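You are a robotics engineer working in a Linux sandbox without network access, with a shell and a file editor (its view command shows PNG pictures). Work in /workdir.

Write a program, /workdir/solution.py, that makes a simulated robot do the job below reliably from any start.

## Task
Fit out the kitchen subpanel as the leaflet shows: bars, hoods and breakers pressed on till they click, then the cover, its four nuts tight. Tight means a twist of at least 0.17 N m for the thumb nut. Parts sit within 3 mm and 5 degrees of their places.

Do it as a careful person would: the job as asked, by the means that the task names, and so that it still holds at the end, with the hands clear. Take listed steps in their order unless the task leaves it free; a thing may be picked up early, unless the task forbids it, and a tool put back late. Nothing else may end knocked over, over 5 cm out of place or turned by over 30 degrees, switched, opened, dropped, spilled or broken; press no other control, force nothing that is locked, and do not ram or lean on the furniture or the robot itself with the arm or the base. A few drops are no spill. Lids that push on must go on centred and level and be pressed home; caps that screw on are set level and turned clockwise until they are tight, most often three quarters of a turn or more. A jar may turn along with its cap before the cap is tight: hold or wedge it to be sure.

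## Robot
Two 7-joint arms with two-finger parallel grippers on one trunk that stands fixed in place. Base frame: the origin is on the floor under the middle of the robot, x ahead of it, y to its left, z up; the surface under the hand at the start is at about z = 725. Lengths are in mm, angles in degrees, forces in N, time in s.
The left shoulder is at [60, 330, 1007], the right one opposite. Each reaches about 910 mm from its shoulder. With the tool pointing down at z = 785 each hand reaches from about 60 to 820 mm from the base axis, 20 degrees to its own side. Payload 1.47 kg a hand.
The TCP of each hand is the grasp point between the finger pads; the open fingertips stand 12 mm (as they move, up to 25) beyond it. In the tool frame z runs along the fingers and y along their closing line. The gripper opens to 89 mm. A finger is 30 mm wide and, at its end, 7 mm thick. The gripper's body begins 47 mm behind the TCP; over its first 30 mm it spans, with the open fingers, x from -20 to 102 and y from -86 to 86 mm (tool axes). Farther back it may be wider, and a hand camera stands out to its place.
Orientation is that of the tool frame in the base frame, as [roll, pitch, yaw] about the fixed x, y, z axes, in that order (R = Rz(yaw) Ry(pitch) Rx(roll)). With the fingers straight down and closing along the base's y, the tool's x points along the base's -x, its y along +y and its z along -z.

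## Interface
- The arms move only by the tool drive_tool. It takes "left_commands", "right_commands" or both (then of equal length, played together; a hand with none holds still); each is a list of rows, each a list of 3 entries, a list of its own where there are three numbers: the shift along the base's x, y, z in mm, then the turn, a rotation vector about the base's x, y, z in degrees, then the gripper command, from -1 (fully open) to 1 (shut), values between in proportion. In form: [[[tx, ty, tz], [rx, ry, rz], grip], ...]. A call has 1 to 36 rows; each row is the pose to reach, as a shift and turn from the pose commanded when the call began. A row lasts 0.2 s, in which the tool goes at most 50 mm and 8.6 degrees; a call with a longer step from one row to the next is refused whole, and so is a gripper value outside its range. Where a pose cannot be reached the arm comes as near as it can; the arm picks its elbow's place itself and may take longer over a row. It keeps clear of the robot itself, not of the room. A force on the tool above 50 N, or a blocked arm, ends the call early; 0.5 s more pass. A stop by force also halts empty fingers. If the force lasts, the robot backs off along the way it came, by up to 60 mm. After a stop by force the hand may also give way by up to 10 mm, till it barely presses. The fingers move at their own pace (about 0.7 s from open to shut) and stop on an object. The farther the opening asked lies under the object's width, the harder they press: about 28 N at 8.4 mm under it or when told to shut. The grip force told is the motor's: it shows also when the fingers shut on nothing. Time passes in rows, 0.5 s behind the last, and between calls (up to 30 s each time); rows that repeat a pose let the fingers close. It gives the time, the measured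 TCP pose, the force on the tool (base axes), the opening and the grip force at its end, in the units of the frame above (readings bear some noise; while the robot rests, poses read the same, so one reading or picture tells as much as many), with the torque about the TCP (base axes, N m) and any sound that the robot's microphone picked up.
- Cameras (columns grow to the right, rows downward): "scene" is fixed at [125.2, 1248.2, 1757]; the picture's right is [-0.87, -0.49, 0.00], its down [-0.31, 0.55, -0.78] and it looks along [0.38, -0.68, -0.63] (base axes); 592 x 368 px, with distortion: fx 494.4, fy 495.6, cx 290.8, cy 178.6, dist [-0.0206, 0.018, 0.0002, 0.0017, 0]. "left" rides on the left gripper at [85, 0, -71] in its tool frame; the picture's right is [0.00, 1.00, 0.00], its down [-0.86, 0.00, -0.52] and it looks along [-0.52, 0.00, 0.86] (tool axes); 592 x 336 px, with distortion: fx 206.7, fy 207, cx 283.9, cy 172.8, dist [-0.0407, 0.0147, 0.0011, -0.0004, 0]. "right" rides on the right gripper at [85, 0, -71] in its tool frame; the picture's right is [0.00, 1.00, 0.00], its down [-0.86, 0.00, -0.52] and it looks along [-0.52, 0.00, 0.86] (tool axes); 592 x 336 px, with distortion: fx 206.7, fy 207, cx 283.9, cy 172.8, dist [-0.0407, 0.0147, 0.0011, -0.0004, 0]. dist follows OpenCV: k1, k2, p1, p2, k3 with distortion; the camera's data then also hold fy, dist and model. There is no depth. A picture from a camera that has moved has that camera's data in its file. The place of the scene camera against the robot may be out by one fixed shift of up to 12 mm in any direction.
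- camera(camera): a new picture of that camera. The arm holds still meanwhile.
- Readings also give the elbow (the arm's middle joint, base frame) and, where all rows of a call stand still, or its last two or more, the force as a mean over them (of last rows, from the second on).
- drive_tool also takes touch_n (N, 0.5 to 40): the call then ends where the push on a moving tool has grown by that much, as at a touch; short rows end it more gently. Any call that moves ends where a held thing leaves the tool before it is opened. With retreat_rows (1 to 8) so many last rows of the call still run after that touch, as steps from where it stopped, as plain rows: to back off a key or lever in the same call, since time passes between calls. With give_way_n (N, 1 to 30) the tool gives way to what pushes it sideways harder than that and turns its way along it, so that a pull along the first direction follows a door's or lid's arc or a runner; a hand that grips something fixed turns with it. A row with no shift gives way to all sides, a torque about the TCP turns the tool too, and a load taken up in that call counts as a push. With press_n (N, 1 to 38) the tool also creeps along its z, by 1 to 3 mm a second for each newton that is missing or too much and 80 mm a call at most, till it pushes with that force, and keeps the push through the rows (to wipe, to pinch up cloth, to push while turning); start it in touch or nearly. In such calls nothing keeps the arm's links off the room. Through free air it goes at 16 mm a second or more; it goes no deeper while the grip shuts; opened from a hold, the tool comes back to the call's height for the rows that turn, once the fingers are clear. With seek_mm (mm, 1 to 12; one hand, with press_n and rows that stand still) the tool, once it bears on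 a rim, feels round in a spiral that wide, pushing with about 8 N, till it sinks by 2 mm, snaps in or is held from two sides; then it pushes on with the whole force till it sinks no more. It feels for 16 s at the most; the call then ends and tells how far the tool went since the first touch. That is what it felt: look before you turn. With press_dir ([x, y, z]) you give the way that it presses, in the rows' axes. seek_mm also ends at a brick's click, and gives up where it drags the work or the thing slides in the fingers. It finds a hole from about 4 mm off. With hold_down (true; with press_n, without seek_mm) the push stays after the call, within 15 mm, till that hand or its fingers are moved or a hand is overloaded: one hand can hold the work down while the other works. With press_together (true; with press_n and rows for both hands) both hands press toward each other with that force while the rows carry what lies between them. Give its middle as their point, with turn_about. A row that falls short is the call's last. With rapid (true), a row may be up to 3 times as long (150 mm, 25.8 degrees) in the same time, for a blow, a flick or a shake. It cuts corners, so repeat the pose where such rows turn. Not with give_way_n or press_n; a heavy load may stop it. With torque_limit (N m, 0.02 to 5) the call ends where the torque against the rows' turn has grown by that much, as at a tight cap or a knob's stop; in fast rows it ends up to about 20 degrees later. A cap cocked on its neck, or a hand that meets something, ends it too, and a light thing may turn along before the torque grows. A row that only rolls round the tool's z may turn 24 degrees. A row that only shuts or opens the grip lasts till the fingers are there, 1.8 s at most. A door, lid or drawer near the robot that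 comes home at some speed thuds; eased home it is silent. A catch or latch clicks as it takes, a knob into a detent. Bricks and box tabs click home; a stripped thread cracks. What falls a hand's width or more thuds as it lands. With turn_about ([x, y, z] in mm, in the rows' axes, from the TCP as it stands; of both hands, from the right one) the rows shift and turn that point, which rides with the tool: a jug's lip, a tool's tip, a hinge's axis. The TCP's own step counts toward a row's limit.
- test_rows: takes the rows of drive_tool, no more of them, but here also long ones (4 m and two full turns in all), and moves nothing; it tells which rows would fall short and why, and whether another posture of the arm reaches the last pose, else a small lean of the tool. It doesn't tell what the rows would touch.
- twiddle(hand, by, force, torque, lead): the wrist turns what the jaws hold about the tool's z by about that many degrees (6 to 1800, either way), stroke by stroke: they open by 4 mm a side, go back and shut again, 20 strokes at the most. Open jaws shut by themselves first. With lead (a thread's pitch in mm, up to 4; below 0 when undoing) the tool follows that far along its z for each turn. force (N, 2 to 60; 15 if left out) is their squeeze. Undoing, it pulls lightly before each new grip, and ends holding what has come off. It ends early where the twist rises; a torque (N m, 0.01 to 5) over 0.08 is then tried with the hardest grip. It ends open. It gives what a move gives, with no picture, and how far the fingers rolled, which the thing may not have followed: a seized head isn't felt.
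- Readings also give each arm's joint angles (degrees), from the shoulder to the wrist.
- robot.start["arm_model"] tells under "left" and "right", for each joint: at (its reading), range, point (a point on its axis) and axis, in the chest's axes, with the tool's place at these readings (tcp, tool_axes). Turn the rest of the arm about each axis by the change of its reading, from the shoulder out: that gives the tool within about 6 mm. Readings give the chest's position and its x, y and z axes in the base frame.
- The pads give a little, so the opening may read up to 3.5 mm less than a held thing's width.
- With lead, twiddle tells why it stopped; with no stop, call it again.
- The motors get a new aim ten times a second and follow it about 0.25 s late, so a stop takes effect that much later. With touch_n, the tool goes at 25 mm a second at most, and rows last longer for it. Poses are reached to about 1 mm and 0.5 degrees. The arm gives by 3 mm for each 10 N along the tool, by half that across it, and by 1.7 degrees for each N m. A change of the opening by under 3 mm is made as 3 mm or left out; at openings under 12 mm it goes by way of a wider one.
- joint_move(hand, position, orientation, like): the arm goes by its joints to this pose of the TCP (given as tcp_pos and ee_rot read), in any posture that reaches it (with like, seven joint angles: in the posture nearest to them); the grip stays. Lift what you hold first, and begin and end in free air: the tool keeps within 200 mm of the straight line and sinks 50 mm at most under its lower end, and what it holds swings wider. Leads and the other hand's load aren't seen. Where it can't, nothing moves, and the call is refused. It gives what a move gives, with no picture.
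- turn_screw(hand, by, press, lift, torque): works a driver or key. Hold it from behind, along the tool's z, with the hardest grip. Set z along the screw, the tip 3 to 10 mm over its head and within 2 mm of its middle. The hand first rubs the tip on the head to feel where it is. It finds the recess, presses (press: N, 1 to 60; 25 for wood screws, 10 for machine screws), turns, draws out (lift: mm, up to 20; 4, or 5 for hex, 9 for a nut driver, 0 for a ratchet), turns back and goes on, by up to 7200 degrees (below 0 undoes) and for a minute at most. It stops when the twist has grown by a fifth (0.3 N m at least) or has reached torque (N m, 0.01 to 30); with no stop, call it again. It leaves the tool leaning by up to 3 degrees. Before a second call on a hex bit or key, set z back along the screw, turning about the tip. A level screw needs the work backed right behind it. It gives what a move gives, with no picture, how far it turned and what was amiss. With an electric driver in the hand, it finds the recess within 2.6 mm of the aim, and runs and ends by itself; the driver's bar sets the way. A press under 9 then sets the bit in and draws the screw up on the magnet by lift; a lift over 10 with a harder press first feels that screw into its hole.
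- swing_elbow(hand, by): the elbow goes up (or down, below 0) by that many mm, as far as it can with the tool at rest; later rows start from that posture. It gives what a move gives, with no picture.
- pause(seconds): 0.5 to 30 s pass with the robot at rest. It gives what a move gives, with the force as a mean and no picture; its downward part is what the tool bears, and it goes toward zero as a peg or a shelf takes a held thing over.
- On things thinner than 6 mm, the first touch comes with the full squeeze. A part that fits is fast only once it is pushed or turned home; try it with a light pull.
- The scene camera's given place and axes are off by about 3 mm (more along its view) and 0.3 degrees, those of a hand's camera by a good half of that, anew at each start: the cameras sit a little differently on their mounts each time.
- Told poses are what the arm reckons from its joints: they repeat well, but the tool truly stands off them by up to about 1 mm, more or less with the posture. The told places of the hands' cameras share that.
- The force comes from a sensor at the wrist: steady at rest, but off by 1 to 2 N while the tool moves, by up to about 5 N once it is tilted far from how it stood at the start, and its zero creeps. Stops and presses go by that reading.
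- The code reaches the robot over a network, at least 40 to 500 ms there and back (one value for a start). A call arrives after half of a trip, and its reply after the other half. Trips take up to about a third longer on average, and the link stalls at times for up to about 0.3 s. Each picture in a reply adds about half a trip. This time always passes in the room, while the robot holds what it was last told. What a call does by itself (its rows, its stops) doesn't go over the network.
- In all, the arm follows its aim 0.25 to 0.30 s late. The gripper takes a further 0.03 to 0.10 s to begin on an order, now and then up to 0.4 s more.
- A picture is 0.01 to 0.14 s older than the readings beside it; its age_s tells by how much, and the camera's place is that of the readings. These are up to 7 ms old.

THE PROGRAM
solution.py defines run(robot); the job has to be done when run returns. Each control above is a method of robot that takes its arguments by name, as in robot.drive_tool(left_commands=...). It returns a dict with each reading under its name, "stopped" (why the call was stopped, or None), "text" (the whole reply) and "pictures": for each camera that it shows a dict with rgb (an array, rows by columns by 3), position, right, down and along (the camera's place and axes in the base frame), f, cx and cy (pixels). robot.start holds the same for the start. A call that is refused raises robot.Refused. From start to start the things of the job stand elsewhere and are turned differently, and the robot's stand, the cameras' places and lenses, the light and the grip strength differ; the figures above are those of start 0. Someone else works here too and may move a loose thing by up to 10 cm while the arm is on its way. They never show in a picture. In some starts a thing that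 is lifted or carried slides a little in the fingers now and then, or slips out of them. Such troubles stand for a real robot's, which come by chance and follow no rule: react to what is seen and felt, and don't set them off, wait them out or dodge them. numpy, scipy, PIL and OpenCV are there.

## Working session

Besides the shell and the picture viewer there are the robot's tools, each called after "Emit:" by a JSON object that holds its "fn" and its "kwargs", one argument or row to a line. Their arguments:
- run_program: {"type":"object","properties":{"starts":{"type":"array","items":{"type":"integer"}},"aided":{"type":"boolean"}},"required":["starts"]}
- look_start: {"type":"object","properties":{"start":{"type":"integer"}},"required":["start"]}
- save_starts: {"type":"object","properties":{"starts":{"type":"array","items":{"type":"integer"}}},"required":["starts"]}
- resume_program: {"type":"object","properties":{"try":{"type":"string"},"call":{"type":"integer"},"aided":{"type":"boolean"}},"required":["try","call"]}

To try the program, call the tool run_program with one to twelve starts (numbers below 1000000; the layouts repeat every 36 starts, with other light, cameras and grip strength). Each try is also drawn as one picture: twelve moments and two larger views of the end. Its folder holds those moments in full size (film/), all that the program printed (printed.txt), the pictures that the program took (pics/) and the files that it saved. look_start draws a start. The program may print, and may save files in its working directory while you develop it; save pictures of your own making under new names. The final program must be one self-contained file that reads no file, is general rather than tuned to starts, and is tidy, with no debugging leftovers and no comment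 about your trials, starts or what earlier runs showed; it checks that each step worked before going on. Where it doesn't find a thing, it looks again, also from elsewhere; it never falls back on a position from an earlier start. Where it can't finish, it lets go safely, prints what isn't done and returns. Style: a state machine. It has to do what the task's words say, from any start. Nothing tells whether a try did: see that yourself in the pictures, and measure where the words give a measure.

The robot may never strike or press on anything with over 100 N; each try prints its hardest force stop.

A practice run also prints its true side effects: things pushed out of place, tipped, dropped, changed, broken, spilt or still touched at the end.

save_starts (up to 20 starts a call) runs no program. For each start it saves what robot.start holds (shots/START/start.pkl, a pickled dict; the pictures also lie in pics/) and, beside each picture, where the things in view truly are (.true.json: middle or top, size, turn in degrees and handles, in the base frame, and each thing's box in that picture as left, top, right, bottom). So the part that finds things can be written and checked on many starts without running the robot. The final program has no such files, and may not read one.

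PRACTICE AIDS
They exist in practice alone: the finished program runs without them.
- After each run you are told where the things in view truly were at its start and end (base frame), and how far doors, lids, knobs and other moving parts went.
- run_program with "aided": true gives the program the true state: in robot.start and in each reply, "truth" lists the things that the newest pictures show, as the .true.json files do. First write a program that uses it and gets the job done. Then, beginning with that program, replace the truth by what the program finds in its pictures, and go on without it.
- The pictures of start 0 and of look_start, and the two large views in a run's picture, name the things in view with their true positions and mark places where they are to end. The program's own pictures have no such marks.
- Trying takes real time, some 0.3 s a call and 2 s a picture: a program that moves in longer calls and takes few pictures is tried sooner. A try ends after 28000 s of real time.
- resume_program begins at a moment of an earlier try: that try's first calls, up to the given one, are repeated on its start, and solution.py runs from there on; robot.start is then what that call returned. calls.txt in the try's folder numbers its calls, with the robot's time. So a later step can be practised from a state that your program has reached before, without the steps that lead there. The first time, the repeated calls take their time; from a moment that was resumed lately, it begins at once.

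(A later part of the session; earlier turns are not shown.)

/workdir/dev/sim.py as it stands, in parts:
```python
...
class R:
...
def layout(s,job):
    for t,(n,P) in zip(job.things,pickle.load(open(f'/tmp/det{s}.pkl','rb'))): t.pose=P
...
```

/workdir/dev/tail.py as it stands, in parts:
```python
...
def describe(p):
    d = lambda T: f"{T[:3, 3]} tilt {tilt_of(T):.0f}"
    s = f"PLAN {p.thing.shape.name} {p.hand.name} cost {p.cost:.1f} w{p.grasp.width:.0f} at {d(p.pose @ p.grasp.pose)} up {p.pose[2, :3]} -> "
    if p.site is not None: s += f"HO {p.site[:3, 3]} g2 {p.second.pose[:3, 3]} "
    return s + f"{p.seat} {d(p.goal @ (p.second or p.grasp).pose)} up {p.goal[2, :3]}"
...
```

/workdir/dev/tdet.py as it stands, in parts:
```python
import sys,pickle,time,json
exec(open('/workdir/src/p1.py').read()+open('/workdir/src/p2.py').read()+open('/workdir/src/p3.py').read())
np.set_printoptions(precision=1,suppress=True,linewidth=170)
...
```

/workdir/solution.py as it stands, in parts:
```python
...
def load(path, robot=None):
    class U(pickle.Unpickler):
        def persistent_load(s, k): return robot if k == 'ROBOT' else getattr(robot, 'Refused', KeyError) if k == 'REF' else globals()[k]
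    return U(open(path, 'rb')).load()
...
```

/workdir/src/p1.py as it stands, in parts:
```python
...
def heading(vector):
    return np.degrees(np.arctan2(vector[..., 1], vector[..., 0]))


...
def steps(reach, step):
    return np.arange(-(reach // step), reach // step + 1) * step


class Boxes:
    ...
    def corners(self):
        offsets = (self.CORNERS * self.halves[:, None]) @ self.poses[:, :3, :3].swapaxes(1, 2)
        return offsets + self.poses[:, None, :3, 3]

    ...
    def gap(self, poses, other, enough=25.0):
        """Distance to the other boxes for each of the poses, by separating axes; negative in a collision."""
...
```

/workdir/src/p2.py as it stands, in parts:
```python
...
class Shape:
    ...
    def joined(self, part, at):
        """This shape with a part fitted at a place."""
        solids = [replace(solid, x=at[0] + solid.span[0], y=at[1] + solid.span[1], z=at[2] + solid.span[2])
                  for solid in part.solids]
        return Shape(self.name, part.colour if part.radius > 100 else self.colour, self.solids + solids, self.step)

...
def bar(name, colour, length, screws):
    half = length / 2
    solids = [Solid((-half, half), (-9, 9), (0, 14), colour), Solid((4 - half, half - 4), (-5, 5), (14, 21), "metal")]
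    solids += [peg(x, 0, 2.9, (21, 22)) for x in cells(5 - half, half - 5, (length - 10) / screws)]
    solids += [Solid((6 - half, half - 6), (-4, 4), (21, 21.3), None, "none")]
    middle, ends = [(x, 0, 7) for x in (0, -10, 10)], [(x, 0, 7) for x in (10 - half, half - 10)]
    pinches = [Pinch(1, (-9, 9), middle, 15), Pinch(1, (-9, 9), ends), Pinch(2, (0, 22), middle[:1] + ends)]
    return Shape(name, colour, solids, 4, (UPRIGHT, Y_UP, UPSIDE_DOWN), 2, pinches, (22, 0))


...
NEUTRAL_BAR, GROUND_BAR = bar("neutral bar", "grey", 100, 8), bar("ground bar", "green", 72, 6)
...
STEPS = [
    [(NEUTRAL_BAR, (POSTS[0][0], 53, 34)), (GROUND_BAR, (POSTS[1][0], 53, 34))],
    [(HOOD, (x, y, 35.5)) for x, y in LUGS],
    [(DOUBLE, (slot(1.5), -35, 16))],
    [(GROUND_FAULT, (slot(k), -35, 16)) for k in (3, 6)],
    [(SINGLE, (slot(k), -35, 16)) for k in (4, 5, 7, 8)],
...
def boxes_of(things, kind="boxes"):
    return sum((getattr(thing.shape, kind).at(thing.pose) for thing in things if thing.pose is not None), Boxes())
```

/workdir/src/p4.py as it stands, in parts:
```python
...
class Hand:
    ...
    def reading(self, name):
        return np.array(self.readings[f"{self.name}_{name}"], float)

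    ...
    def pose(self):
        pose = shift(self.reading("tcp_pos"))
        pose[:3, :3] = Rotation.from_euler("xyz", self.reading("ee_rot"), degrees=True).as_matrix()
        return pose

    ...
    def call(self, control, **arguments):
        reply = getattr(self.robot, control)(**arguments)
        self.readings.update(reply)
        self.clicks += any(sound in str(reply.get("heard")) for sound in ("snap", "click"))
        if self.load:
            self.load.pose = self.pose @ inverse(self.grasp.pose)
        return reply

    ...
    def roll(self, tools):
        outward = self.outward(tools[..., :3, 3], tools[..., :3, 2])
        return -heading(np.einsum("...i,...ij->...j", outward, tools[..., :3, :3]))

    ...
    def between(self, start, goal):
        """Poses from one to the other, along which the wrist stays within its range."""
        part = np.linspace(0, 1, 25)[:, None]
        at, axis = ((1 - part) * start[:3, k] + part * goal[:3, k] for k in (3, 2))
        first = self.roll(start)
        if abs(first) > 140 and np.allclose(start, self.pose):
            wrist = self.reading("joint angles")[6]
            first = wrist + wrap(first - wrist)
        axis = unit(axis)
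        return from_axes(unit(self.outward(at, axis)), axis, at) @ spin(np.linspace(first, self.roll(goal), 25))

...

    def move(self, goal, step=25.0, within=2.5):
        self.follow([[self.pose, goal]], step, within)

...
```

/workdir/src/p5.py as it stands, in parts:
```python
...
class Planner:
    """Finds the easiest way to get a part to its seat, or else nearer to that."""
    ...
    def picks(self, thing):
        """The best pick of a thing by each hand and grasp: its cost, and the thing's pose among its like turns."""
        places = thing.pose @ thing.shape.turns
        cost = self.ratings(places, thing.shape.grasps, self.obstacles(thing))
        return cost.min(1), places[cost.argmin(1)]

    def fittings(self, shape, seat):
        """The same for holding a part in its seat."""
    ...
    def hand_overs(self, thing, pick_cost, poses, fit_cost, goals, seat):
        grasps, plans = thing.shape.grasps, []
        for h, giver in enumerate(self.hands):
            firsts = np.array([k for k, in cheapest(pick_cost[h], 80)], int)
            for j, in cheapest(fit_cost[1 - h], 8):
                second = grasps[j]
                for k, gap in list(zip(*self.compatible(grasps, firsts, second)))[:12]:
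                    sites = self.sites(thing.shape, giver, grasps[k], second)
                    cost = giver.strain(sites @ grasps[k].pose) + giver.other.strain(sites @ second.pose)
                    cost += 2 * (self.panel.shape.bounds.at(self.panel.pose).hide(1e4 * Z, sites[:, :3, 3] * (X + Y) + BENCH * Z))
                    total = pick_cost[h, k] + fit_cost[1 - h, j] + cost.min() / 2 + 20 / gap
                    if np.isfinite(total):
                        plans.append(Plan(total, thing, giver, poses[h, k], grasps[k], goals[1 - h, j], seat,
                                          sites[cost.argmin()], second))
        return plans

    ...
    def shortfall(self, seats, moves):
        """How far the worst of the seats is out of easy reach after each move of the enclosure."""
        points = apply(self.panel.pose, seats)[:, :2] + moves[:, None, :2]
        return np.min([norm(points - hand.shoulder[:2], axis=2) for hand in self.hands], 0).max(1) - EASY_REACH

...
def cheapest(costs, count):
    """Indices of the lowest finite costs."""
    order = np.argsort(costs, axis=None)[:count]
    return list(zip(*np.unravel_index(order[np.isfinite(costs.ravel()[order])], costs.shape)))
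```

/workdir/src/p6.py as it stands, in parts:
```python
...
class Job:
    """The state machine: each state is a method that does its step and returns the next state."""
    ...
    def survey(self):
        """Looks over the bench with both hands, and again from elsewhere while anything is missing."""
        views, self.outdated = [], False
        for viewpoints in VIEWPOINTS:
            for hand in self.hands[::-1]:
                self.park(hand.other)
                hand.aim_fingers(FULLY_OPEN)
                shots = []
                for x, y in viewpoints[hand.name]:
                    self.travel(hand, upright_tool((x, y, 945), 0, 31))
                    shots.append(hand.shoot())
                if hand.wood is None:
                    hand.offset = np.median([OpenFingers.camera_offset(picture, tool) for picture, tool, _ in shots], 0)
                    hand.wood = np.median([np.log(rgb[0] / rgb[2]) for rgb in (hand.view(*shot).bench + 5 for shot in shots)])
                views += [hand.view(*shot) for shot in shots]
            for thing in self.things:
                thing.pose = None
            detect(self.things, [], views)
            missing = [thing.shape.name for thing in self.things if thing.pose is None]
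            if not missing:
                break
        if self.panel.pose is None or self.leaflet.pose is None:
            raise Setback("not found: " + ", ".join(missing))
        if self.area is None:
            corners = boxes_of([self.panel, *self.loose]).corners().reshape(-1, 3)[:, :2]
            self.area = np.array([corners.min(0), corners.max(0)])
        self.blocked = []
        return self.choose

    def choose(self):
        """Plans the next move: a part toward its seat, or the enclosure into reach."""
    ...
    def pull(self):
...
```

```bash
cd /workdir; cat dev/ik.py; ls runs; ls runs/012_start0 | head -30; cat runs/012_start0/log.txt | head -30; cat runs/010_start0/calls.txt | head -30; ls shots | head -50
```

```text
class Kin:
    """Closed-form kinematics of one arm, taken from the arm model; joint 7 spans the redundancy."""
    def __init__(s, m, chest):
        at = np.array(m['at']); P = np.array(m['point']) + chest; A = np.array(m['axis'])
        A = A / np.linalg.norm(A, axis=1)[:, None]
        R = np.eye(3); t = np.zeros(3); P0 = []; A0 = []
        for i in range(7):
            p = R @ P[i] + t; a = R @ A[i]; P0.append(p); A0.append(a)
            Q = Rot.from_rotvec(-a * at[i], degrees=True).as_matrix()
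            R = Q @ R; t = Q @ (t - p) + p
        tcp = R @ (np.array(m['tcp']) + chest) + t
        s.lim = np.array(m['range'], float)
        s.sign = np.sign(np.array(A0).sum(1))
        flat = np.array([1., 0., 1.])
        s.S = P0[0]; s.up = (P0[3] - P0[0]) * flat; s.fore = (P0[4] - P0[3]) * flat; s.hand = (tcp - P0[4]) * flat
    def fk(s, q):
        q = np.radians(np.asarray(q, float) * s.sign)
        R3 = rz(q[..., 0]) @ ry(q[..., 1]) @ rz(q[..., 2]); R4 = R3 @ ry(q[..., 3])
        R6 = R4 @ rz(q[..., 4]) @ ry(q[..., 5])
        E = s.S + R3 @ s.up; W = E + R4 @ s.fore
        return W + R6 @ s.hand, R6 @ rz(q[..., 6] + np.pi), E, W
    def ik(s, p, R, q7=np.arange(-171., 172., 3.)):
        q7 = np.radians(q7)
        R6 = R @ rz(-q7 - np.pi)
        v = p - R6 @ s.hand - s.S; d = np.linalg.norm(v, axis=-1)
        l1, l2 = np.linalg.norm(s.up), np.linalg.norm(s.fore)
        c = (d * d - l1 * l1 - l2 * l2) / (2 * l1 * l2)
        ok = np.abs(c) < 1
        q7, R6, v, d, c = q7[ok], R6[ok], v[ok], d[ok], c[ok]
        q4 = np.arccos(c) + np.arctan2(s.up[0], s.up[2]) - np.arctan2(s.fore[0], s.fore[2])
        w3 = (s.up + ry(q4) @ s.fore) / d[:, None]; a3 = ry(q4)[..., 2]; v = v / d[:, None]
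        cb = (w3 * a3).sum(-1)
        vx, vz = (v * R6[..., 0]).sum(-1), (v * R6[..., 2]).sum(-1)
        k = cb / np.maximum(np.hypot(vx, vz), 1e-9); ok = np.abs(k) < 1
        q7, R6, v, q4, w3, a3, vx, vz, k = (x[ok] for x in (q7, R6, v, q4, w3, a3, vx, vz, k))
        def frame(a, b):
            n = np.cross(a, b); n /= np.linalg.norm(n, axis=-1, keepdims=True)
            return np.stack([a, n, np.cross(a, n)], -1)
        out = []
        for sg in (1, -1):
            q6 = -(np.arctan2(vx, vz) + sg * np.arccos(k))
            a5 = np.cos(q6)[:, None] * R6[..., 2] - np.sin(q6)[:, None] * R6[..., 0]
            R3 = frame(v, a5) @ frame(w3, a3).swapaxes(-1, -2)
            M = (R3 @ ry(q4)).swapaxes(-1, -2) @ R6
            q5 = np.arctan2(-M[:, 0, 1], M[:, 1, 1])
            for f in (1, -1):
                q2 = f * np.arccos(np.clip(R3[:, 2, 2], -1, 1))
                q1 = np.arctan2(f * R3[:, 1, 2], f * R3[:, 0, 2]); q3 = np.arctan2(f * R3[:, 2, 1], -f * R3[:, 2, 0])
                out.append(np.stack([q1, q2, q3, q4, q5, (q6 + np.pi) % (2 * np.pi) - np.pi, q7], -1))
        q = np.degrees(np.concatenate(out)) * s.sign
        return q[((q > s.lim[:, 0] + 3) & (q < s.lim[:, 1] - 3)).all(1)]
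    def cost(s, q):
        E = s.fk(q)[2]
        margin = np.minimum(q - s.lim[:, 0], s.lim[:, 1] - q)
        return (np.maximum(0, 35 - margin) ** 2).sum(-1) / 300 + (np.maximum(0, 50 - q[..., 3]) / 12) ** 2 + (q[..., 4] / 60) ** 2 + (np.maximum(0, 1120 - E[..., 2]) / 50) ** 2
def rz(a):
    c, n, o = np.cos(a), np.sin(a), np.zeros(np.shape(a))
    return np.stack([c, -n, o, n, c, o, o, o, o + 1], -1).reshape(np.shape(a) + (3, 3))
def ry(a):
    c, n, o = np.cos(a), np.sin(a), np.zeros(np.shape(a))
    return np.stack([c, o, n, o, o + 1, o, -n, o, c], -1).reshape(np.shape(a) + (3, 3))

class Rig2(Rig):
    def __init__(s, robot):
        Rig.__init__(s, robot)
        m = robot.start.get('arm_model') or ARM
        s.kin = {h: Kin(m[h], np.array(robot.start['chest position'])) for h in ('left', 'right')}
    def jmove(s, h, p, R):
        k = s.kin[h]; q = k.ik(np.array(p, float), R)
        if not len(q): print('no ik', h, p); return None
        q0 = np.array(s.last[h + '_joint angles'])
        c = k.cost(q) + (((q - q0) / 150) ** 2).sum(1); q = q[np.argmin(c)]
        try:
            r = s.keep(s.r.joint_move(hand=h, position=[float(x) for x in p], orientation=Rot.from_matrix(R).as_euler('xyz', degrees=True).tolist(), like=q.tolist()))
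        except s.r.Refused as e:
            print('refused', e); return None
        p1, R1 = s.pose(h)
        print('jmove', h, np.round(p, 1), 'err', np.round(p1 - p, 1), round(np.degrees(Rot.from_matrix(R1 @ R.T).magnitude()), 1), r['stopped'], 'asked', np.round(q), 'got', r[h + '_joint angles'], r['t'])
        return r
    def jcam(s, h, c, R):
        return s.jmove(h, np.array(c, float) - R @ CAM_P, R)
def tool(yaw, tilt=0.):
    """camera side at azimuth yaw (deg); tilt>0 makes the camera look more straight down"""
    return Rz(yaw + 180) @ Ry(tilt) @ DOWN
def look_R(eye, target, yaw):
    """tool orientation whose camera axis runs from eye to target, camera side toward azimuth yaw"""
    a = np.array(target, float) - eye; a /= np.linalg.norm(a)
    r = Rz(yaw + 180) @ np.array([0, 1., 0]); r = r - a * (r @ a); r /= np.linalg.norm(r)
    C = np.stack([r, np.cross(a, r), a], 1)
    T = np.array([[0, 1., 0], [-0.8560, 0, -0.5170], [-0.5170, 0, 0.8560]]).T
    return Rot.from_matrix(C @ T.T).as_matrix()
003_start7
004_start7
005_start32
006_start32
007_start32
008_start32
009_start32
010_start0
010_start1
010_start10
010_start11
010_start2
010_start3
010_start4
010_start5
010_start6
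010_start7
010_start8
010_start9
011_start32
012_start0
calls.txt
film
film.png
j0000_survey.pkl
j0001_recover.pkl
j0001_survey.pkl
j0002_recover.pkl
j0002_survey.pkl
j0003_recover.pkl
j0003_survey.pkl
j0004_recover.pkl
j0004_survey.pkl
j0005_recover.pkl
j0005_survey.pkl
j0006_recover.pkl
j0006_survey.pkl
j0007_finish.pkl
j0007_give_up.pkl
log.txt
pics
printed.txt
solution.py
== 0 survey real 0 cpu 0
1 t3 l drive26  [ 395.9  374.  1030.2] F [-0.2  0.   0.4] T [0.0, -0.02, 0.0] o 88.8 q [131, -109, -24, 120, -69, 155, -175] 
!! Setback in survey: the left hand fell short: None
[('enclosur', None), ('leaflet', None), ('neutral ', None), ('ground b', None), ('hood', None), ('hood', None), ('double b', None), ('ground f', None), ('ground f', None), ('single b', None), ('single b', None), ('single b', None), ('single b', None), ('cover', None), ('nut', None), ('nut', None), ('nut', None), ('nut', None)] [array([0., 0., 0.]), array([0., 0., 0.])]
== 1 recover real 2 cpu 0
== 1 survey real 2 cpu 0
2 t4 l drive16  [ 395.8  373.9 1030.6] F [0.  0.  0.2] T [-0.01, 0.0, 0.0] o 88.8 q [131, -109, -24, 120, -69, 155, -175] 
!! Setback in survey: the left hand fell short: None
[('enclosur', None), ('leaflet', None), ('neutral ', None), ('ground b', None), ('hood', None), ('hood', None), ('double b', None), ('ground f', None), ('ground f', None), ('single b', None), ('single b', None), ('single b', None), ('single b', None), ('cover', None), ('nut', None), ('nut', None), ('nut', None), ('nut', None)] [array([0., 0., 0.]), array([0., 0., 0.])]
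== 2 recover real 3 cpu 0
== 2 survey real 3 cpu 0
3 t4 l drive17  [ 395.8  373.9 1030.7] F [0.2 0.  0.3] T [0.0, 0.03, 0.0] o 88.8 q [131, -109, -24, 120, -69, 155, -175] 
!! Setback in survey: the left hand fell short: None
[('enclosur', None), ('leaflet', None), ('neutral ', None), ('ground b', None), ('hood', None), ('hood', None), ('double b', None), ('ground f', None), ('ground f', None), ('single b', None), ('single b', None), ('single b', None), ('single b', None), ('cover', None), ('nut', None), ('nut', None), ('nut', None), ('nut', None)] [array([0., 0., 0.]), array([0., 0., 0.])]
== 3 recover real 4 cpu 0
== 3 survey real 4 cpu 0
4 t5 l drive17  [ 395.8  373.9 1030.6] F [0.1 0.  0.2] T [-0.01, 0.01, 0.0] o 88.8 q [131, -109, -24, 120, -69, 155, -175] 
!! Setback in survey: the left hand fell short: None
[('enclosur', None), ('leaflet', None), ('neutral ', None), ('ground b', None), ('hood', None), ('hood', None), ('double b', None), ('ground f', None), ('ground f', None), ('single b', None), ('single b', None), ('single b', None), ('single b', None), ('cover', None), ('nut', None), ('nut', None), ('nut', None), ('nut', None)] [array([0., 0., 0.]), array([0., 0., 0.])]
== 4 recover real 4 cpu 0
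== 4 survey real 4 cpu 0
5 t6 l drive17  [ 395.8  373.9 1030.7] F [ 0.2 -0.1  0.2] T [0.01, 0.03, 0.0] o 88.8 q [131, -109, -24, 120, -69, 155, -175] 
!! Setback in survey: the left hand fell short: None
[('enclosur', None), ('leaflet', None), ('neutral ', None), ('ground b', None), ('hood', None), ('hood', None), ('double b', None), ('ground f', None), ('ground f', None), ('single b', None), ('single b', None), ('single b', None), ('single b', None), ('cover', None), ('nut', None), ('nut', None), ('nut', None), ('nut', None)] [array([0., 0., 0.]), array([0., 0., 0.])]
== 5 recover real 6 cpu 0
== 5 survey real 6 cpu 0
6 t7 l drive17  [ 395.8  373.9 1030.7] F [0.  0.  0.1] T [0.0, 0.0, 0.0] o 88.8 q [131, -109, -24, 120, -69, 155, -175] 
!! Setback in survey: the left hand fell short: None
[('enclosur', None), ('leaflet', None), ('neutral ', None), ('ground b', None), ('hood', None), ('hood', None), ('double b', None), ('ground f', None), ('ground f', None), ('single b', None), ('single b', None), ('single b', None), ('single b', None), ('cover', None), ('nut', None), ('nut', None), ('nut', None), ('nut', None)] [array([0., 0., 0.]), array([0., 0., 0.])]
== 6 recover real 6 cpu 0
1 2.4 s joint_move
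2 5.9 s joint_move
3 5.9 s camera
4 8.2 s drive_tool
5 8.3 s camera
6 10.7 s drive_tool
7 10.9 s camera
8 13.2 s drive_tool
9 13.2 s camera
10 16.0 s drive_tool
11 16.1 s camera
12 18.7 s drive_tool
13 18.8 s camera
14 21.2 s drive_tool
15 21.4 s camera
16 23.7 s drive_tool
17 23.7 s camera
18 26.0 s drive_tool
19 26.1 s camera
20 28.3 s drive_tool
21 28.4 s camera
22 32.2 s joint_move
23 32.3 s camera
24 32.4 s camera
0
1
10
11
12
13
14
15
16
17
18
19
2
20
21
22
23
24
25
26
27
28
29
3
30
31
32
33
34
35
4
5
6
7
8
9
```

View /workdir/start0/pics/000_scene.png

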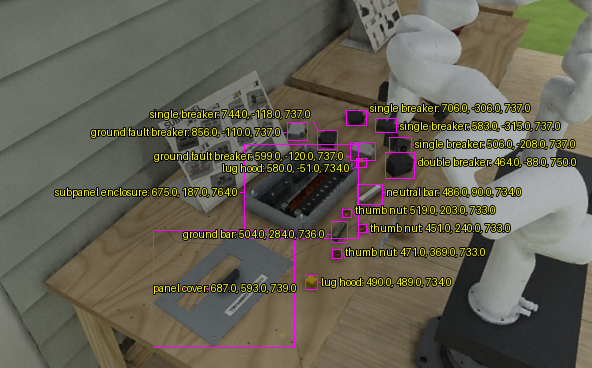

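```bash
cd /workdir; tail -45 runs/010_start0/solution.py; head -20 runs/010_start0/printed.txt; python3 - <<'E'
import pickle
for s in range(36):
    d=pickle.load(open(f'shots/{s}/start.pkl','rb'))
    print(s,d['left_tcp_pos'],d['left_ee_rot'],[int(q) for q in d['left_joint angles']],d['right_tcp_pos'],[int(q) for q in d['right_joint angles']],d['chest position'])
print(d['arm_model']['left']['range'],d['arm_model']['right']['range'])
E
```

```text
        if not len(q): print('no ik', h, p); return None
        q0 = np.array(s.last[h + '_joint angles'])
        c = k.cost(q) + (((q - q0) / 150) ** 2).sum(1); q = q[np.argmin(c)]
        try:
            r = s.keep(s.r.joint_move(hand=h, position=[float(x) for x in p], orientation=Rot.from_matrix(R).as_euler('xyz', degrees=True).tolist(), like=q.tolist()))
        except s.r.Refused as e:
            print('refused', e); return None
        p1, R1 = s.pose(h)
        print('jmove', h, np.round(p, 1), 'err', np.round(p1 - p, 1), round(np.degrees(Rot.from_matrix(R1 @ R.T).magnitude()), 1), r['stopped'], 'asked', np.round(q), 'got', r[h + '_joint angles'], r['t'])
        return r
    def jcam(s, h, c, R):
        return s.jmove(h, np.array(c, float) - R @ CAM_P, R)
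def tool(yaw, tilt=0.):
    """camera side at azimuth yaw (deg); tilt>0 makes the camera look more straight down"""
    return Rz(yaw + 180) @ Ry(tilt) @ DOWN
def look_R(eye, target, yaw):
    """tool orientation whose camera axis runs from eye to target, camera side toward azimuth yaw"""
    a = np.array(target, float) - eye; a /= np.linalg.norm(a)
    r = Rz(yaw + 180) @ np.array([0, 1., 0]); r = r - a * (r @ a); r /= np.linalg.norm(r)
    C = np.stack([r, np.cross(a, r), a], 1)
    T = np.array([[0, 1., 0], [-0.8560, 0, -0.5170], [-0.5170, 0, 0.8560]]).T
    return Rot.from_matrix(C @ T.T).as_matrix()
def G(op): return 1 - 2 * op / 88.8
def tip(op): return np.sqrt(55**2 - (op / 2 - 9)**2) - 30
def show(tag, r, h='left'):
    skip = ('right_', 'chest', 'left_joint', 'left_elbow', 'left joints', 'right joints', 'left_ee') if h == 'left' else ('left_', 'chest', 'right_joint', 'right_elbow', 'left joints', 'right joints')
    print('>>', tag, ' | '.join(l for l in r['text'].split('\n') if not l.startswith(skip)))
def press(g, h, n, rows=6, **kw):
    r = g.keep(g.r.drive_tool(**{h + '_commands': [[[0, 0, 0], [0, 0, 0], g.grip[h]]] * rows}, press_n=n, **kw)); show('press %s' % n, r, h); return r
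def run(robot):
    t0 = time.time(); c0 = time.process_time()
    g = Rig2(robot); Z = 1050.
    R = tool(0, 31)
    g.jcam('left', [450, 660, Z], R); g.jcam('right', [450, -330, Z], R)
    for h, seq in (('right', [(450, -330), (700, -330), (700, -80), (450, -80)]), ('left', [(450, 660), (700, 660), (700, 420), (700, 170), (450, 170), (450, 420)])):
        for k, (x, y) in enumerate(seq):
            if k: g.cam_at(h, [x, y, Z], R, hold=1)
            g.cam(h, 'survey')
        if h == 'right': g.cam_at(h, [400, -450, Z], R)
    e = ([t['centre'] for s in g.shots for t in (s['truth'] or []) if 'enclosure' in t['name']] + [[700, 200, 0]])[0]
    eye = np.array([e[0] + 20, e[1], 1000.])
    g.jcam('left', eye, look_R(eye, [e[0] + 220, e[1], 840], 0)); g.cam('left', 'leaflet')
    g.cam('scene', 'scene')
    g.save(); print('.' * 1500); print(t0, time.time() - t0, time.process_time() - c0)
    import os; print(os.getpid(), os.cpu_count(), os.getcwd(), os.uname()[1])
jmove left [413.7 660.  945.4] err [-1.   0.2  0. ] 0.4 None asked [ 24. -24. -72. 138.   1.  29. -51.] got [24.5, -24.2, -72.5, 137.6, 1.2, 29.6, -51.6] 2.4
jmove right [ 413.7 -330.   945.4] err [-0.4 -0.2  0. ] 0.1 None asked [-11. -44.  15. 168.  22.  24. -15.] got [-11.1, -43.7, 14.8, 168.4, 22.0, 24.5, -15.1] 5.9
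move right [ 663.7 -330.   945.4] err [ 0.8 -0.2 -0.6] 0.1 None F [-0.3, 0.0, 0.1] open 88.8 [] q [-21.7, 11.2, 21.7, 120.9, -10.5, 18.0, 7.5]
move right [663.7 -80.  945.4] err [-0.3  0.4  0.5] 0.4 None F [-0.2, -0.2, 0.1] open 88.8 [] q [7.4, 21.1, 19.3, 104.5, -38.4, 31.8, 52.5]
move right [413.7 -80.  945.4] err [-0.2 -0.4  0.2] 0.2 None F [-0.1, -0.1, -0.2] open 88.8 [] q [16.6, -20.4, 24.0, 148.9, -24.9, 28.3, 60.8]
move right [ 363.7 -450.   945.4] err [-0.1  0.3 -0.3] 0.4 None F [0.0, 0.0, 0.2] open 88.8 [] q [2.6, -57.3, -37.5, 169.6, -30.2, 34.9, -6.6]
move left [663.7 660.  945.4] err [-0.4  0.   0.1] 0.1 None F [0.5, -0.7, -0.7] open 88.8 [] q [110.3, -35.6, -133.9, 94.9, -14.0, 32.7, -25.3]
move left [663.7 420.  945.4] err [0.1 0.5 0.8] 0.2 None F [0.7, -0.6, -0.8] open 88.8 [] q [123.7, -17.1, -131.8, 118.6, -17.8, 20.2, 2.4]
move left [663.7 170.  945.4] err [ 0.2 -0.9 -0.8] 0.3 None F [0.7, -0.5, -0.4] open 88.8 [] q [154.2, -20.2, -135.0, 112.2, -46.8, 29.7, 50.2]
move left [413.7 170.  945.4] err [-0.1  1.1  0.4] 0.2 None F [0.6, -0.5, -0.9] open 88.8 [] q [168.9, 40.7, -135.1, 159.7, 26.6, 25.8, 11.4]
move left [413.7 420.  945.4] err [0.1 0.2 0.1] 0.2 None F [0.3, -0.5, -0.9] open 88.8 [] q [136.9, 41.8, -151.9, 162.4, 51.7, 35.0, -54.6]
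jmove left [754.3 187.  906.4] err [ 0.3 -0.3 -0.3] 0.3 None asked [ 52.  62. -44. 110.  20. -51.  30.] got [68.9, 94.7, -82.9, 113.0, 1.3, -44.3, 90.9] 32.2
............................................................................................................................................................................................................................................................................................................................................................................................................................................................................................................................................................................................................................................................................................................................................................................................................................................................................................................................................................................................................................................................................................................................................................................................................................................................................................................................................................................................................................................................................................................................................................
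1798523351.8024018 49.3033812046051 0.15123660099999997
2003 2 /workdir/runs/010_start0 vm
0 [393.8, 244.0, 1087.9] [-180.0, 0.0, 180.0] [86, -46, -46, 119, -31, 95, -132] [448.9, -113.0, 1026.6] [33, -6, -4, 114, 0, 72, -150] [-0.0, -0.0, 1006.9]
1 [454.2, 298.0, 1062.4] [-180.0, 0.2, -180.0] [67, -28, -49, 117, -21, 82, -155] [448.4, -113.4, 1044.3] [35, -6, -5, 111, 0, 75, -150] [-0.0, 0.1, 1007.1]
2 [405.4, 223.5, 1043.0] [-180.0, 0.0, 180.0] [37, -24, -16, 126, -6, 76, -156] [415.0, -205.1, 1076.6] [79, -31, -45, 117, -22, 86, -139] [-0.0, -0.0, 1006.9]
3 [449.9, 108.9, 1034.5] [-180.0, 0.0, 180.0] [32, -6, -2, 112, 0, 73, -150] [412.0, -210.3, 1070.8] [79, -33, -45, 119, -23, 85, -139] [0.1, -0.1, 1007.2]
4 [449.1, 112.0, 1008.2] [-180.0, 0.0, -180.0] [32, -5, -2, 116, 0, 69, -150] [489.7, -327.8, 978.2] [81, -30, -70, 122, -30, 71, -155] [0.2, 0.2, 1007.2]
5 [431.8, 166.6, 1041.2] [180.0, 0.0, 179.9] [39, -14, -14, 119, -3, 74, -153] [418.6, -197.1, 1031.1] [80, -30, -48, 124, -23, 78, -138] [0.1, -0.0, 1007.1]
6 [436.3, 154.9, 1068.4] [180.0, 0.0, 180.0] [40, -12, -13, 113, -3, 79, -152] [566.1, -276.6, 989.3] [115, -38, -89, 102, -39, 80, -146] [0.1, -0.0, 1007.0]
7 [487.2, 365.8, 1038.7] [-180.0, -0.1, -180.0] [-84, -29, 64, 114, 27, 81, 152] [460.3, -43.0, 1044.4] [23, 2, 12, 101, 0, 76, -144] [0.0, 0.2, 1006.9]
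8 [466.5, 292.4, 1037.9] [179.9, 0.0, -180.0] [72, -27, -55, 118, -22, 78, -154] [427.6, -176.7, 1077.7] [83, -26, -48, 114, -19, 84, -139] [0.1, -0.0, 1006.9]
9 [426.5, 178.4, 1016.6] [-180.0, 0.0, 179.9] [39, -16, -14, 124, -4, 70, -153] [476.1, -200.7, 994.9] [106, -40, -71, 117, -38, 79, -131] [0.0, 0.0, 1006.9]
10 [421.7, 190.4, 1040.2] [179.9, -0.1, 179.9] [38, -18, -15, 122, -5, 75, -154] [429.6, -174.5, 1054.0] [84, -26, -49, 117, -20, 80, -139] [-0.2, 0.0, 1007.0]
11 [434.2, 315.7, 1024.2] [-179.9, 0.1, -179.9] [53, -28, -42, 127, -19, 75, -160] [453.6, -90.3, 1005.5] [25, -2, 5, 113, 0, 69, -148] [-0.3, 0.0, 1006.8]
12 [386.3, 66.3, 1079.8] [-180.0, 0.0, 180.0] [40, -11, 0, 110, 0, 80, -140] [434.1, -297.9, 1016.1] [67, -33, -49, 127, -25, 77, -151] [-0.0, -0.1, 1007.1]
13 [441.7, 138.0, 996.5] [-180.0, 0.0, 179.9] [40, -9, -12, 121, -2, 67, -151] [388.9, -251.1, 1061.8] [73, -41, -42, 125, -26, 88, -139] [-0.0, 0.1, 1007.0]
14 [431.3, 314.7, 1058.4] [180.0, 0.0, -180.0] [53, -29, -40, 122, -18, 81, -160] [537.5, -96.7, 981.1] [-1, 13, 30, 100, -7, 68, -149] [0.2, -0.0, 1006.8]
15 [474.0, 246.6, 984.3] [180.0, 0.1, 180.0] [89, -30, -66, 123, -28, 72, -144] [419.4, -195.7, 1023.9] [80, -30, -48, 125, -23, 77, -138] [-0.0, -0.0, 1006.9]
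16 [489.1, 213.4, 990.0] [179.9, 0.0, 179.9] [103, -32, -74, 117, -32, 75, -139] [366.3, -138.9, 1086.7] [59, -24, -21, 119, -8, 83, -139] [-0.2, -0.0, 1007.0]
17 [422.3, 249.1, 1005.5] [179.8, -0.1, 179.8] [33, -21, -17, 130, -7, 70, -161] [538.4, -170.2, 980.4] [-52, 41, 91, 104, -42, 80, -131] [0.1, -0.1, 1006.9]
18 [418.9, 196.8, 1074.2] [-180.0, 0.0, 180.0] [38, -19, -14, 118, -4, 80, -155] [476.2, -214.4, 1003.4] [100, -34, -69, 118, -33, 77, -137] [0.0, -0.0, 1007.1]
19 [434.7, 159.6, 1041.8] [-180.0, 0.1, -180.0] [40, -13, -13, 118, -3, 74, -152] [428.7, -175.0, 1060.9] [83, -26, -49, 116, -19, 81, -139] [-0.2, -0.2, 1006.9]
20 [415.5, 335.4, 1044.8] [-180.0, 0.0, -179.9] [66, -42, -48, 125, -30, 86, -151] [449.8, -107.7, 1044.4] [28, -5, 0, 110, 0, 75, -150] [0.0, 0.2, 1007.1]
21 [443.3, 134.8, 1028.4] [179.9, 0.0, 179.7] [43, -9, -15, 116, -2, 72, -151] [430.8, -169.9, 1025.5] [82, -24, -50, 121, -19, 75, -139] [0.0, -0.1, 1007.1]
22 [472.9, 248.6, 995.6] [180.0, 0.1, -179.9] [88, -30, -65, 121, -28, 74, -145] [442.3, -136.5, 1061.7] [56, -11, -26, 112, -5, 78, -148] [-0.1, -0.0, 1007.1]
23 [439.7, 142.9, 1054.0] [180.0, 0.1, 179.9] [41, -11, -14, 114, -2, 76, -151] [549.2, -311.3, 1013.3] [105, -32, -85, 104, -32, 79, -153] [0.2, -0.0, 1007.1]
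24 [532.5, 324.6, 1025.9] [180.0, 0.1, 179.9] [-83, 30, 99, 107, -30, 80, -156] [457.5, -67.8, 1005.4] [28, 0, 5, 110, 0, 69, -146] [-0.1, -0.1, 1007.0]
25 [424.3, 183.2, 1066.2] [-179.9, 0.1, -180.0] [38, -17, -14, 117, -4, 79, -154] [420.3, -194.1, 1027.8] [80, -30, -48, 124, -22, 77, -138] [-0.0, 0.2, 1007.1]
26 [383.0, 259.5, 1088.4] [180.0, -0.1, 180.0] [50, -33, -27, 123, -14, 87, -152] [435.2, -157.7, 994.3] [83, -20, -52, 124, -17, 69, -140] [-0.1, -0.0, 1007.0]
27 [439.4, 145.6, 1014.6] [180.0, 0.0, 180.0] [40, -11, -13, 120, -2, 70, -151] [435.6, -158.0, 1050.2] [85, -22, -51, 116, -18, 78, -139] [-0.1, -0.1, 1007.0]
28 [494.2, 87.6, 1080.8] [180.0, 0.1, -180.0] [14, 3, 15, 94, -1, 82, -150] [407.6, -219.4, 1078.2] [78, -34, -44, 119, -23, 87, -139] [0.1, -0.1, 1006.8]
29 [426.7, 181.7, 1012.4] [-179.9, 0.1, -179.8] [38, -16, -14, 125, -4, 70, -153] [437.4, -152.1, 1046.3] [83, -20, -49, 116, -15, 77, -141] [-0.0, -0.1, 1007.0]
30 [578.2, 229.8, 981.3] [180.0, -0.1, 180.0] [-22, 12, 36, 101, -8, 68, -163] [433.0, -164.1, 1003.7] [82, -22, -51, 124, -18, 71, -140] [-0.1, 0.0, 1007.1]
31 [430.5, 169.1, 1012.0] [-180.0, 0.0, 179.9] [39, -14, -14, 124, -3, 70, -153] [418.3, -196.9, 1015.7] [80, -30, -49, 126, -23, 76, -138] [0.2, 0.1, 1007.1]
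32 [448.2, 457.8, 987.2] [179.9, 0.0, 179.8] [-57, -15, 35, 126, 9, 66, 153] [462.6, 14.4, 1031.1] [29, 10, 12, 94, -2, 75, -137] [-0.0, -0.0, 1007.2]
33 [440.7, 142.1, 999.4] [179.9, 0.1, 179.9] [39, -10, -12, 122, -2, 67, -151] [423.9, -186.6, 1047.4] [82, -28, -48, 120, -21, 80, -138] [-0.0, -0.1, 1006.9]
34 [381.3, 262.0, 1087.2] [180.0, -0.1, -180.0] [51, -34, -27, 123, -15, 87, -151] [443.1, -133.6, 999.9] [53, -9, -24, 120, -4, 67, -149] [0.1, 0.0, 1007.1]
35 [440.6, 140.9, 1007.3] [180.0, 0.0, 179.9] [40, -10, -12, 120, -2, 69, -151] [460.7, -286.1, 1003.6] [71, -27, -55, 124, -23, 73, -153] [0.1, 0.3, 1007.0]
[[-175.0, 175.0], [-116.0, 118.0], [-175.0, 175.0], [-3.0, 181.0], [-175.0, 175.0], [-95.0, 178.0], [-175.0, 175.0]] [[-175.0, 175.0], [-116.0, 118.0], [-175.0, 175.0], [-3.0, 181.0], [-175.0, 175.0], [-95.0, 178.0], [-175.0, 175.0]]
```

```bash
cd /workdir; python3 - <<'E'
import re
def sub(f,a,b):
    s=open(f).read(); assert s.count(a)==1,(f,a,s.count(a)); open(f,'w').write(s.replace(a,b))
sub('src/p4.py','wrist = self.reading("joint angles")[6]','wrist = -self.side * self.reading("joint angles")[6]')
sub('src/p4.py','''    def move(self, goal, step=25.0''','''    def unwind(self):
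        """Takes the hand home by the arm's joints, into the plainest posture."""
        at = self.home[:3, 3]
        like = [-self.side * heading(at - self.shoulder), -15, 0, 130, 0, 60, -self.side * float(self.roll(self.home))]
        angles = Rotation.from_matrix(self.home[:3, :3]).as_euler("xyz", degrees=True)
        self.call("joint_move", hand=self.name, position=at.tolist(), orientation=angles.tolist(), like=like)

    def move(self, goal, step=25.0''')
sub('src/p6.py','''        views, self.outdated = [], False
''','''        views, self.outdated = [], False
        for hand in self.hands:
            hand.unwind()
''')
sub('src/p2.py','[(x, 0, 7) for x in (0, -10, 10)], [(x, 0, 7) for x in (10 - half, half - 10)]','[(x, 0, 7) for x in (0, -12, 12)], [(x, 0, 7) for x in (8 - half, half - 8)]')
sub('src/p5.py','for j, in cheapest(fit_cost[1 - h], 8):','for j, in cheapest(fit_cost[1 - h], 24):')
E
export OMP_NUM_THREADS=1 OPENBLAS_NUM_THREADS=1; ls /tmp/det*.pkl | wc -l; (python3 dev/sim.py 0 1 2 3 4 5 & python3 dev/sim.py 6 7 8 9 10 11; wait) 2>&1 | cut -c1-400
```

```text
12
0 10s NB>r12 GBl6 Hl4 Hl6 DB>r7 GFB>r11 GFB>r15 SB>r11 SB>r18 SB>r11 SB>r12 [nl4] [el1[-50.  20.]] Cl3 Nl7 Nl9 Nl8 [nr4] Nl7
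6 11s [el1[-20.  20.]] NB>r11 GB>r15 Hl4 Hl6 DB>r7 GFB>r11 [gfbr12] GFB>r8 SB>r11 SB>r17 SB>r11 SB>r17 [nl4] [nl5] [nl6] [el1[-70.   0.]] Cl3 Nl7 Nl9 Nl8 Nl8
1 6s NB>r11 [gbl10] GB>r15 Hl4 Hl6 [dbr17] DB>r7 GFB>r11 GFB>r16 SB>r11 SB>r18 SB>r11 [sbl8] SB>r11 [el1[-20.   0.]] Cl3 Nl7 Nl8 Nl7 Nl10
7 6s NB>r11 GB>r14 Hl4 Hl5 DB>r7 GFB>r11 [gfbl7] GFB>r8 SB>r11 SB>r18 SB>r11 SBl20 [el1[-20.  10.]] Cl3 Nl7 Nl9 Nl8 Nl8
8 8s [el1[-20.  10.]] NB>r12 [gbl9] GB>r16 Hl4 Hl5 DB>r7 GFB>r11 GFB>r8 SB>r11 SB>r18 SB>r11 [sbr9] SB>r11 [nl5] [el1[-50.   0.]] Cl3 Nl7 Nl9 Nr7 Nl8
9 9s [gbl7] [nbr24] [el1[-80. -10.]] NB>r12 GBl5 Hl4 Hl6 DB>r11 GFB>r10 GFB>r11 SB>r11 SB>r18 SB>r11 SB>r13 [nr4] [nl5] [er1[-20. -50.]] Cl3 Nl7 Nr10 Nl8 Nl9
10 8s NB>r11 [gbl7] GB>r14 Hl4 Hl5 DB>r7 GFB>r11 GFB>r9 SB>r11 SB>r18 SB>r11 [sbr9] SB>r11 [el1[-30.  20.]] Cl3 Nl7 Nl10 Nl8 Nl8
2 30s [nl4] [nl4] [nl4] [nl4] [nl4] [nl4] [nl4] [nl4] [nl4] [nl4] [nl4] [nl4] [nl4] [nl4] [nl4] [nl4] [nl4] [nl4] [nl4] [nl4] [nl4] [nl4] [nl4] [nl4] [nl4] GIVEUP
3 8s NB>r12 GB>r14 [nl4] [el1[-90. -40.]] Hl5 Hr8 DB>r8 GFB>r11 GFB>r8 SB>r11 SB>r18 SB>r11 SB>r12 Cl3 Nr8 Nl8 Nl8 Nr7
4 8s [gbl6] [el1[-50.  20.]] [nbl48] NBl5 [gbl18] GB>r14 Hl4 Hl6 DB>r12 GFB>r11 GFB>r9 SB>r11 SB>r18 SB>r11 [sbr12] SB>r11 [er1[-50. -30.]] Cl2 Nl7 Nr9 Nr7 Nl9
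5 8s NB>r11 [gbl7] GB>r14 Hl4 Hl5 DB>r7 [gfbr12] GFBl8 [gfbr14] GFB>r7 SB>r10 SB>r18 SB>r11 SB>r11 [nl3] [el1[-50.  60.]] Cl3 Nl7 Nl9 Nl9 Nl9
11 30s NBl7 [hl4] [hl2] [hl2] [hl2] [hl2] [hl2] [hl2] [hl2] [hl2] [hl2] [hl2] [hl2] [hl2] [hl2] [hl2] [hl2] [hl2] [hl2] [hl2] [hl2] [hl2] [hl2] [hl2] [hl2] [hl2] GIVEUP
```

```bash
cd /workdir; export OMP_NUM_THREADS=1 OPENBLAS_NUM_THREADS=1; cat > /tmp/d1.py <<'E'
import sys
sys.argv=['x']
__name__='d'
exec(open('/workdir/dev/sim.py').read())
for s,n in ((2,3),(11,4)):
    job=Job(R()); layout(s,job)
    c=boxes_of([job.panel,*job.loose]).corners().reshape(-1,3)[:,:2]; job.area=np.array([c.min(0),c.max(0)]); print(job.area, job.panel.pose[:3,3],heading(job.panel.pose[:3,0]))
    for k in range(n):
        pl=Planner(job); later=[seat for step in job.steps for _,seat in step]; seats=[seat for _,seat in job.steps[0]]
        mv,way=pl.pull(seats,later); print('short',pl.shortfall(seats,np.zeros((1,3))),mv,[(t.shape.name,t.middle) for t in way], pl.pull(later,later)[0])
        job.choose(); p=job.plan; print(describe(p))
        if p.seat: job.loose.remove(p.thing); job.panel.shape=job.panel.shape.joined(p.thing.shape,p.seat); job.steps[0].remove((p.thing.shape,p.seat)); job.steps=[x for x in job.steps if x]
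        else: p.thing.pose=p.goal
E
python3 /tmp/d1.py
```

```text
[[ 402.1 -331.9]
 [ 830.1  672.9]] [707.6 152.8 724.6] 91.64341312455454
short [-56.6] [0. 0. 0.] [] [-110.   20.    0.]
PLAN nut left cost 4.1 w24 at [417.4  32.6 754.9] tilt 0 up [-0. -0.  1.] -> None [429.1  35.1 753.9] tilt 0 up [0. 0. 1.]
short [-56.6] [0. 0. 0.] [] [-110.   20.    0.]
PLAN nut left cost 4.1 w24 at [429.1  35.1 753.9] tilt 0 up [0. 0. 1.] -> None [429.1  35.1 753.9] tilt 0 up [0. 0. 1.]
short [-56.6] [0. 0. 0.] [] [-110.   20.    0.]
PLAN nut left cost 4.1 w24 at [429.1  35.1 753.9] tilt 0 up [0. 0. 1.] -> None [429.1  35.1 753.9] tilt 0 up [0. 0. 1.]
[[ 391.1 -197. ]
 [ 865.6  765.9]] [655.3 260.9 723.7] -89.87837682185227
short [-34.8] [-20.   0.   0.] [] [-20.   0.   0.]
PLAN neutral bar left cost 6.6 w18 at [489.1 168.3 757.4] tilt 0 up [-0. -0.  1.] -> (-55, 53, 34) [708.3 316.2 789.4] tilt 0 up [-0.  0.  1.]
short [-34.8] [-20.   0.   0.] [] [-20.   0.   0.]
PLAN hood left cost 3.9 w23 at [503.5 275.1 752.9] tilt 0 up [-0.  0.  1.] -> None [497.3 249.3 752.9] tilt 0 up [0. 0. 1.]
short [-34.8] [-20.   0.   0.] [] [-20.   0.   0.]
PLAN hood left cost 2.2 w23 at [497.3 249.3 752.9] tilt 0 up [0. 0. 1.] -> None [497.3 249.3 752.9] tilt 0 up [0. 0. 1.]
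short [-34.8] [-20.   0.   0.] [] [-20.   0.   0.]
PLAN hood left cost 2.2 w23 at [497.3 249.3 752.9] tilt 0 up [0. 0. 1.] -> None [497.3 249.3 752.9] tilt 0 up [0. 0. 1.]
```

```bash
cd /workdir; export OMP_NUM_THREADS=1 OPENBLAS_NUM_THREADS=1; cat > /tmp/d1.py <<'E'
import sys
sys.argv=['x']
__name__='d'
exec(open('/workdir/dev/sim.py').read())
for s,sh,seat in ((2,NEUTRAL_BAR,STEPS[0][0][1]),(2,GROUND_BAR,STEPS[0][1][1]),(11,GROUND_BAR,STEPS[0][1][1])):
    job=Job(R()); layout(s,job); pl=Planner(job)
    t=[t for t in job.loose if t.shape is sh][0]; print(s,t.middle,t.pose[:3,:3].round(2).tolist(),'fit',pl.fittings(sh,seat)[0].min(1),'pick',pl.picks(t)[0].min(1))
    print([(o.shape.name,o.middle,round(o.shape.boxes.gap(o.pose,boxes_of([t]),60)[0])) for o in job.things if o is not t and o.shape.boxes.gap(o.pose,boxes_of([t]),60)[0]<60])
    for f in ('true',):
        import json
        print([ (x['name'],x.get('middle') or x.get('centre'),x) for x in (lambda j: j if isinstance(j,list) else j.get('things'))(json.load(open(f'shots/{s}/pics/000_scene.true.json'))) if sh.name in x['name']])
E
python3 /tmp/d1.py; ls shots/2 shots/2/pics; ls runs/010_start2 runs/010_start2/pics
```

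```text
2 [511.  104.1 733.2] [[-0.91, -0.41, -0.0], [-0.41, 0.91, -0.0], [0.0, -0.0, -1.0]] fit [2.6 7.4] pick [1.1 0.9]
[('enclosure', array([707.6, 152.8, 757.1]), 43), ('nut', array([417.4,  32.6, 734. ]), 49)]
[('neutral bar', [512.0, 102.0, 734.0], {'name': 'neutral bar', 'centre': [512.0, 102.0, 734.0], 'size': [100.0, 18.0, 22.0], 'yaw': 24.0, 'tilt': 90, 'foot_top_z': [725.0, 743.0], 'box': [334, 185, 368, 195]})]
2 [586.8 388.7 734.3] [[-0.41, 0.0, -0.91], [-0.91, 0.0, 0.41], [0.0, 1.0, 0.0]] fit [2.9 inf] pick [1.2 inf]
[('enclosure', array([707.6, 152.8, 757.1]), 42), ('cover', array([623.8, 562.9, 740. ]), 34)]
[('ground bar', [586.0, 388.0, 734.0], {'name': 'ground bar', 'centre': [586.0, 388.0, 734.0], 'size': [72.0, 18.0, 22.0], 'yaw': -114.0, 'tilt': 90, 'foot_top_z': [725.0, 743.0], 'box': [267, 231, 292, 250]})]
11 [496.9 346.8 736.1] [[0.13, -0.99, -0.0], [0.99, 0.13, 0.0], [-0.0, -0.0, 1.0]] fit [2.9 inf] pick [inf inf]
[('enclosure', array([655.4, 261. , 756.2]), 40), ('hood', array([503.5, 275.1, 734.4]), 23), ('nut', array([426.8, 345.7, 732.1]), 47), ('nut', array([490.9, 420.8, 732.1]), 25)]
[('ground bar', [497.0, 346.0, 736.0], {'name': 'ground bar', 'centre': [497.0, 346.0, 736.0], 'size': [72.0, 18.0, 22.0], 'yaw': -98.0, 'tilt': 0, 'foot_top_z': [725.0, 747.0], 'box': [331, 214, 358, 238]})]
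shots/2:
pics
start.pkl

shots/2/pics:
000_left.json
000_left.png
000_left.true.json
000_right.json
000_right.png
000_right.true.json
000_scene.json
000_scene.png
000_scene.true.json
runs/010_start2:
calls.txt
film
film.png
pics
printed.txt
shots.pkl
solution.py

runs/010_start2/pics:
000_left.json
000_left.png
000_right.json
000_right.png
000_scene.json
000_scene.png
004_right.json
004_right.png
006_right.json
006_right.png
009_right.json
009_right.png
011_right.json
011_right.png
014_left.json
014_left.png
016_left.json
016_left.png
019_left.json
019_left.png
021_left.json
021_left.png
024_left.json
024_left.png
026_left.json
026_left.png
029_left.json
029_left.png
030_scene.json
030_scene.png
```

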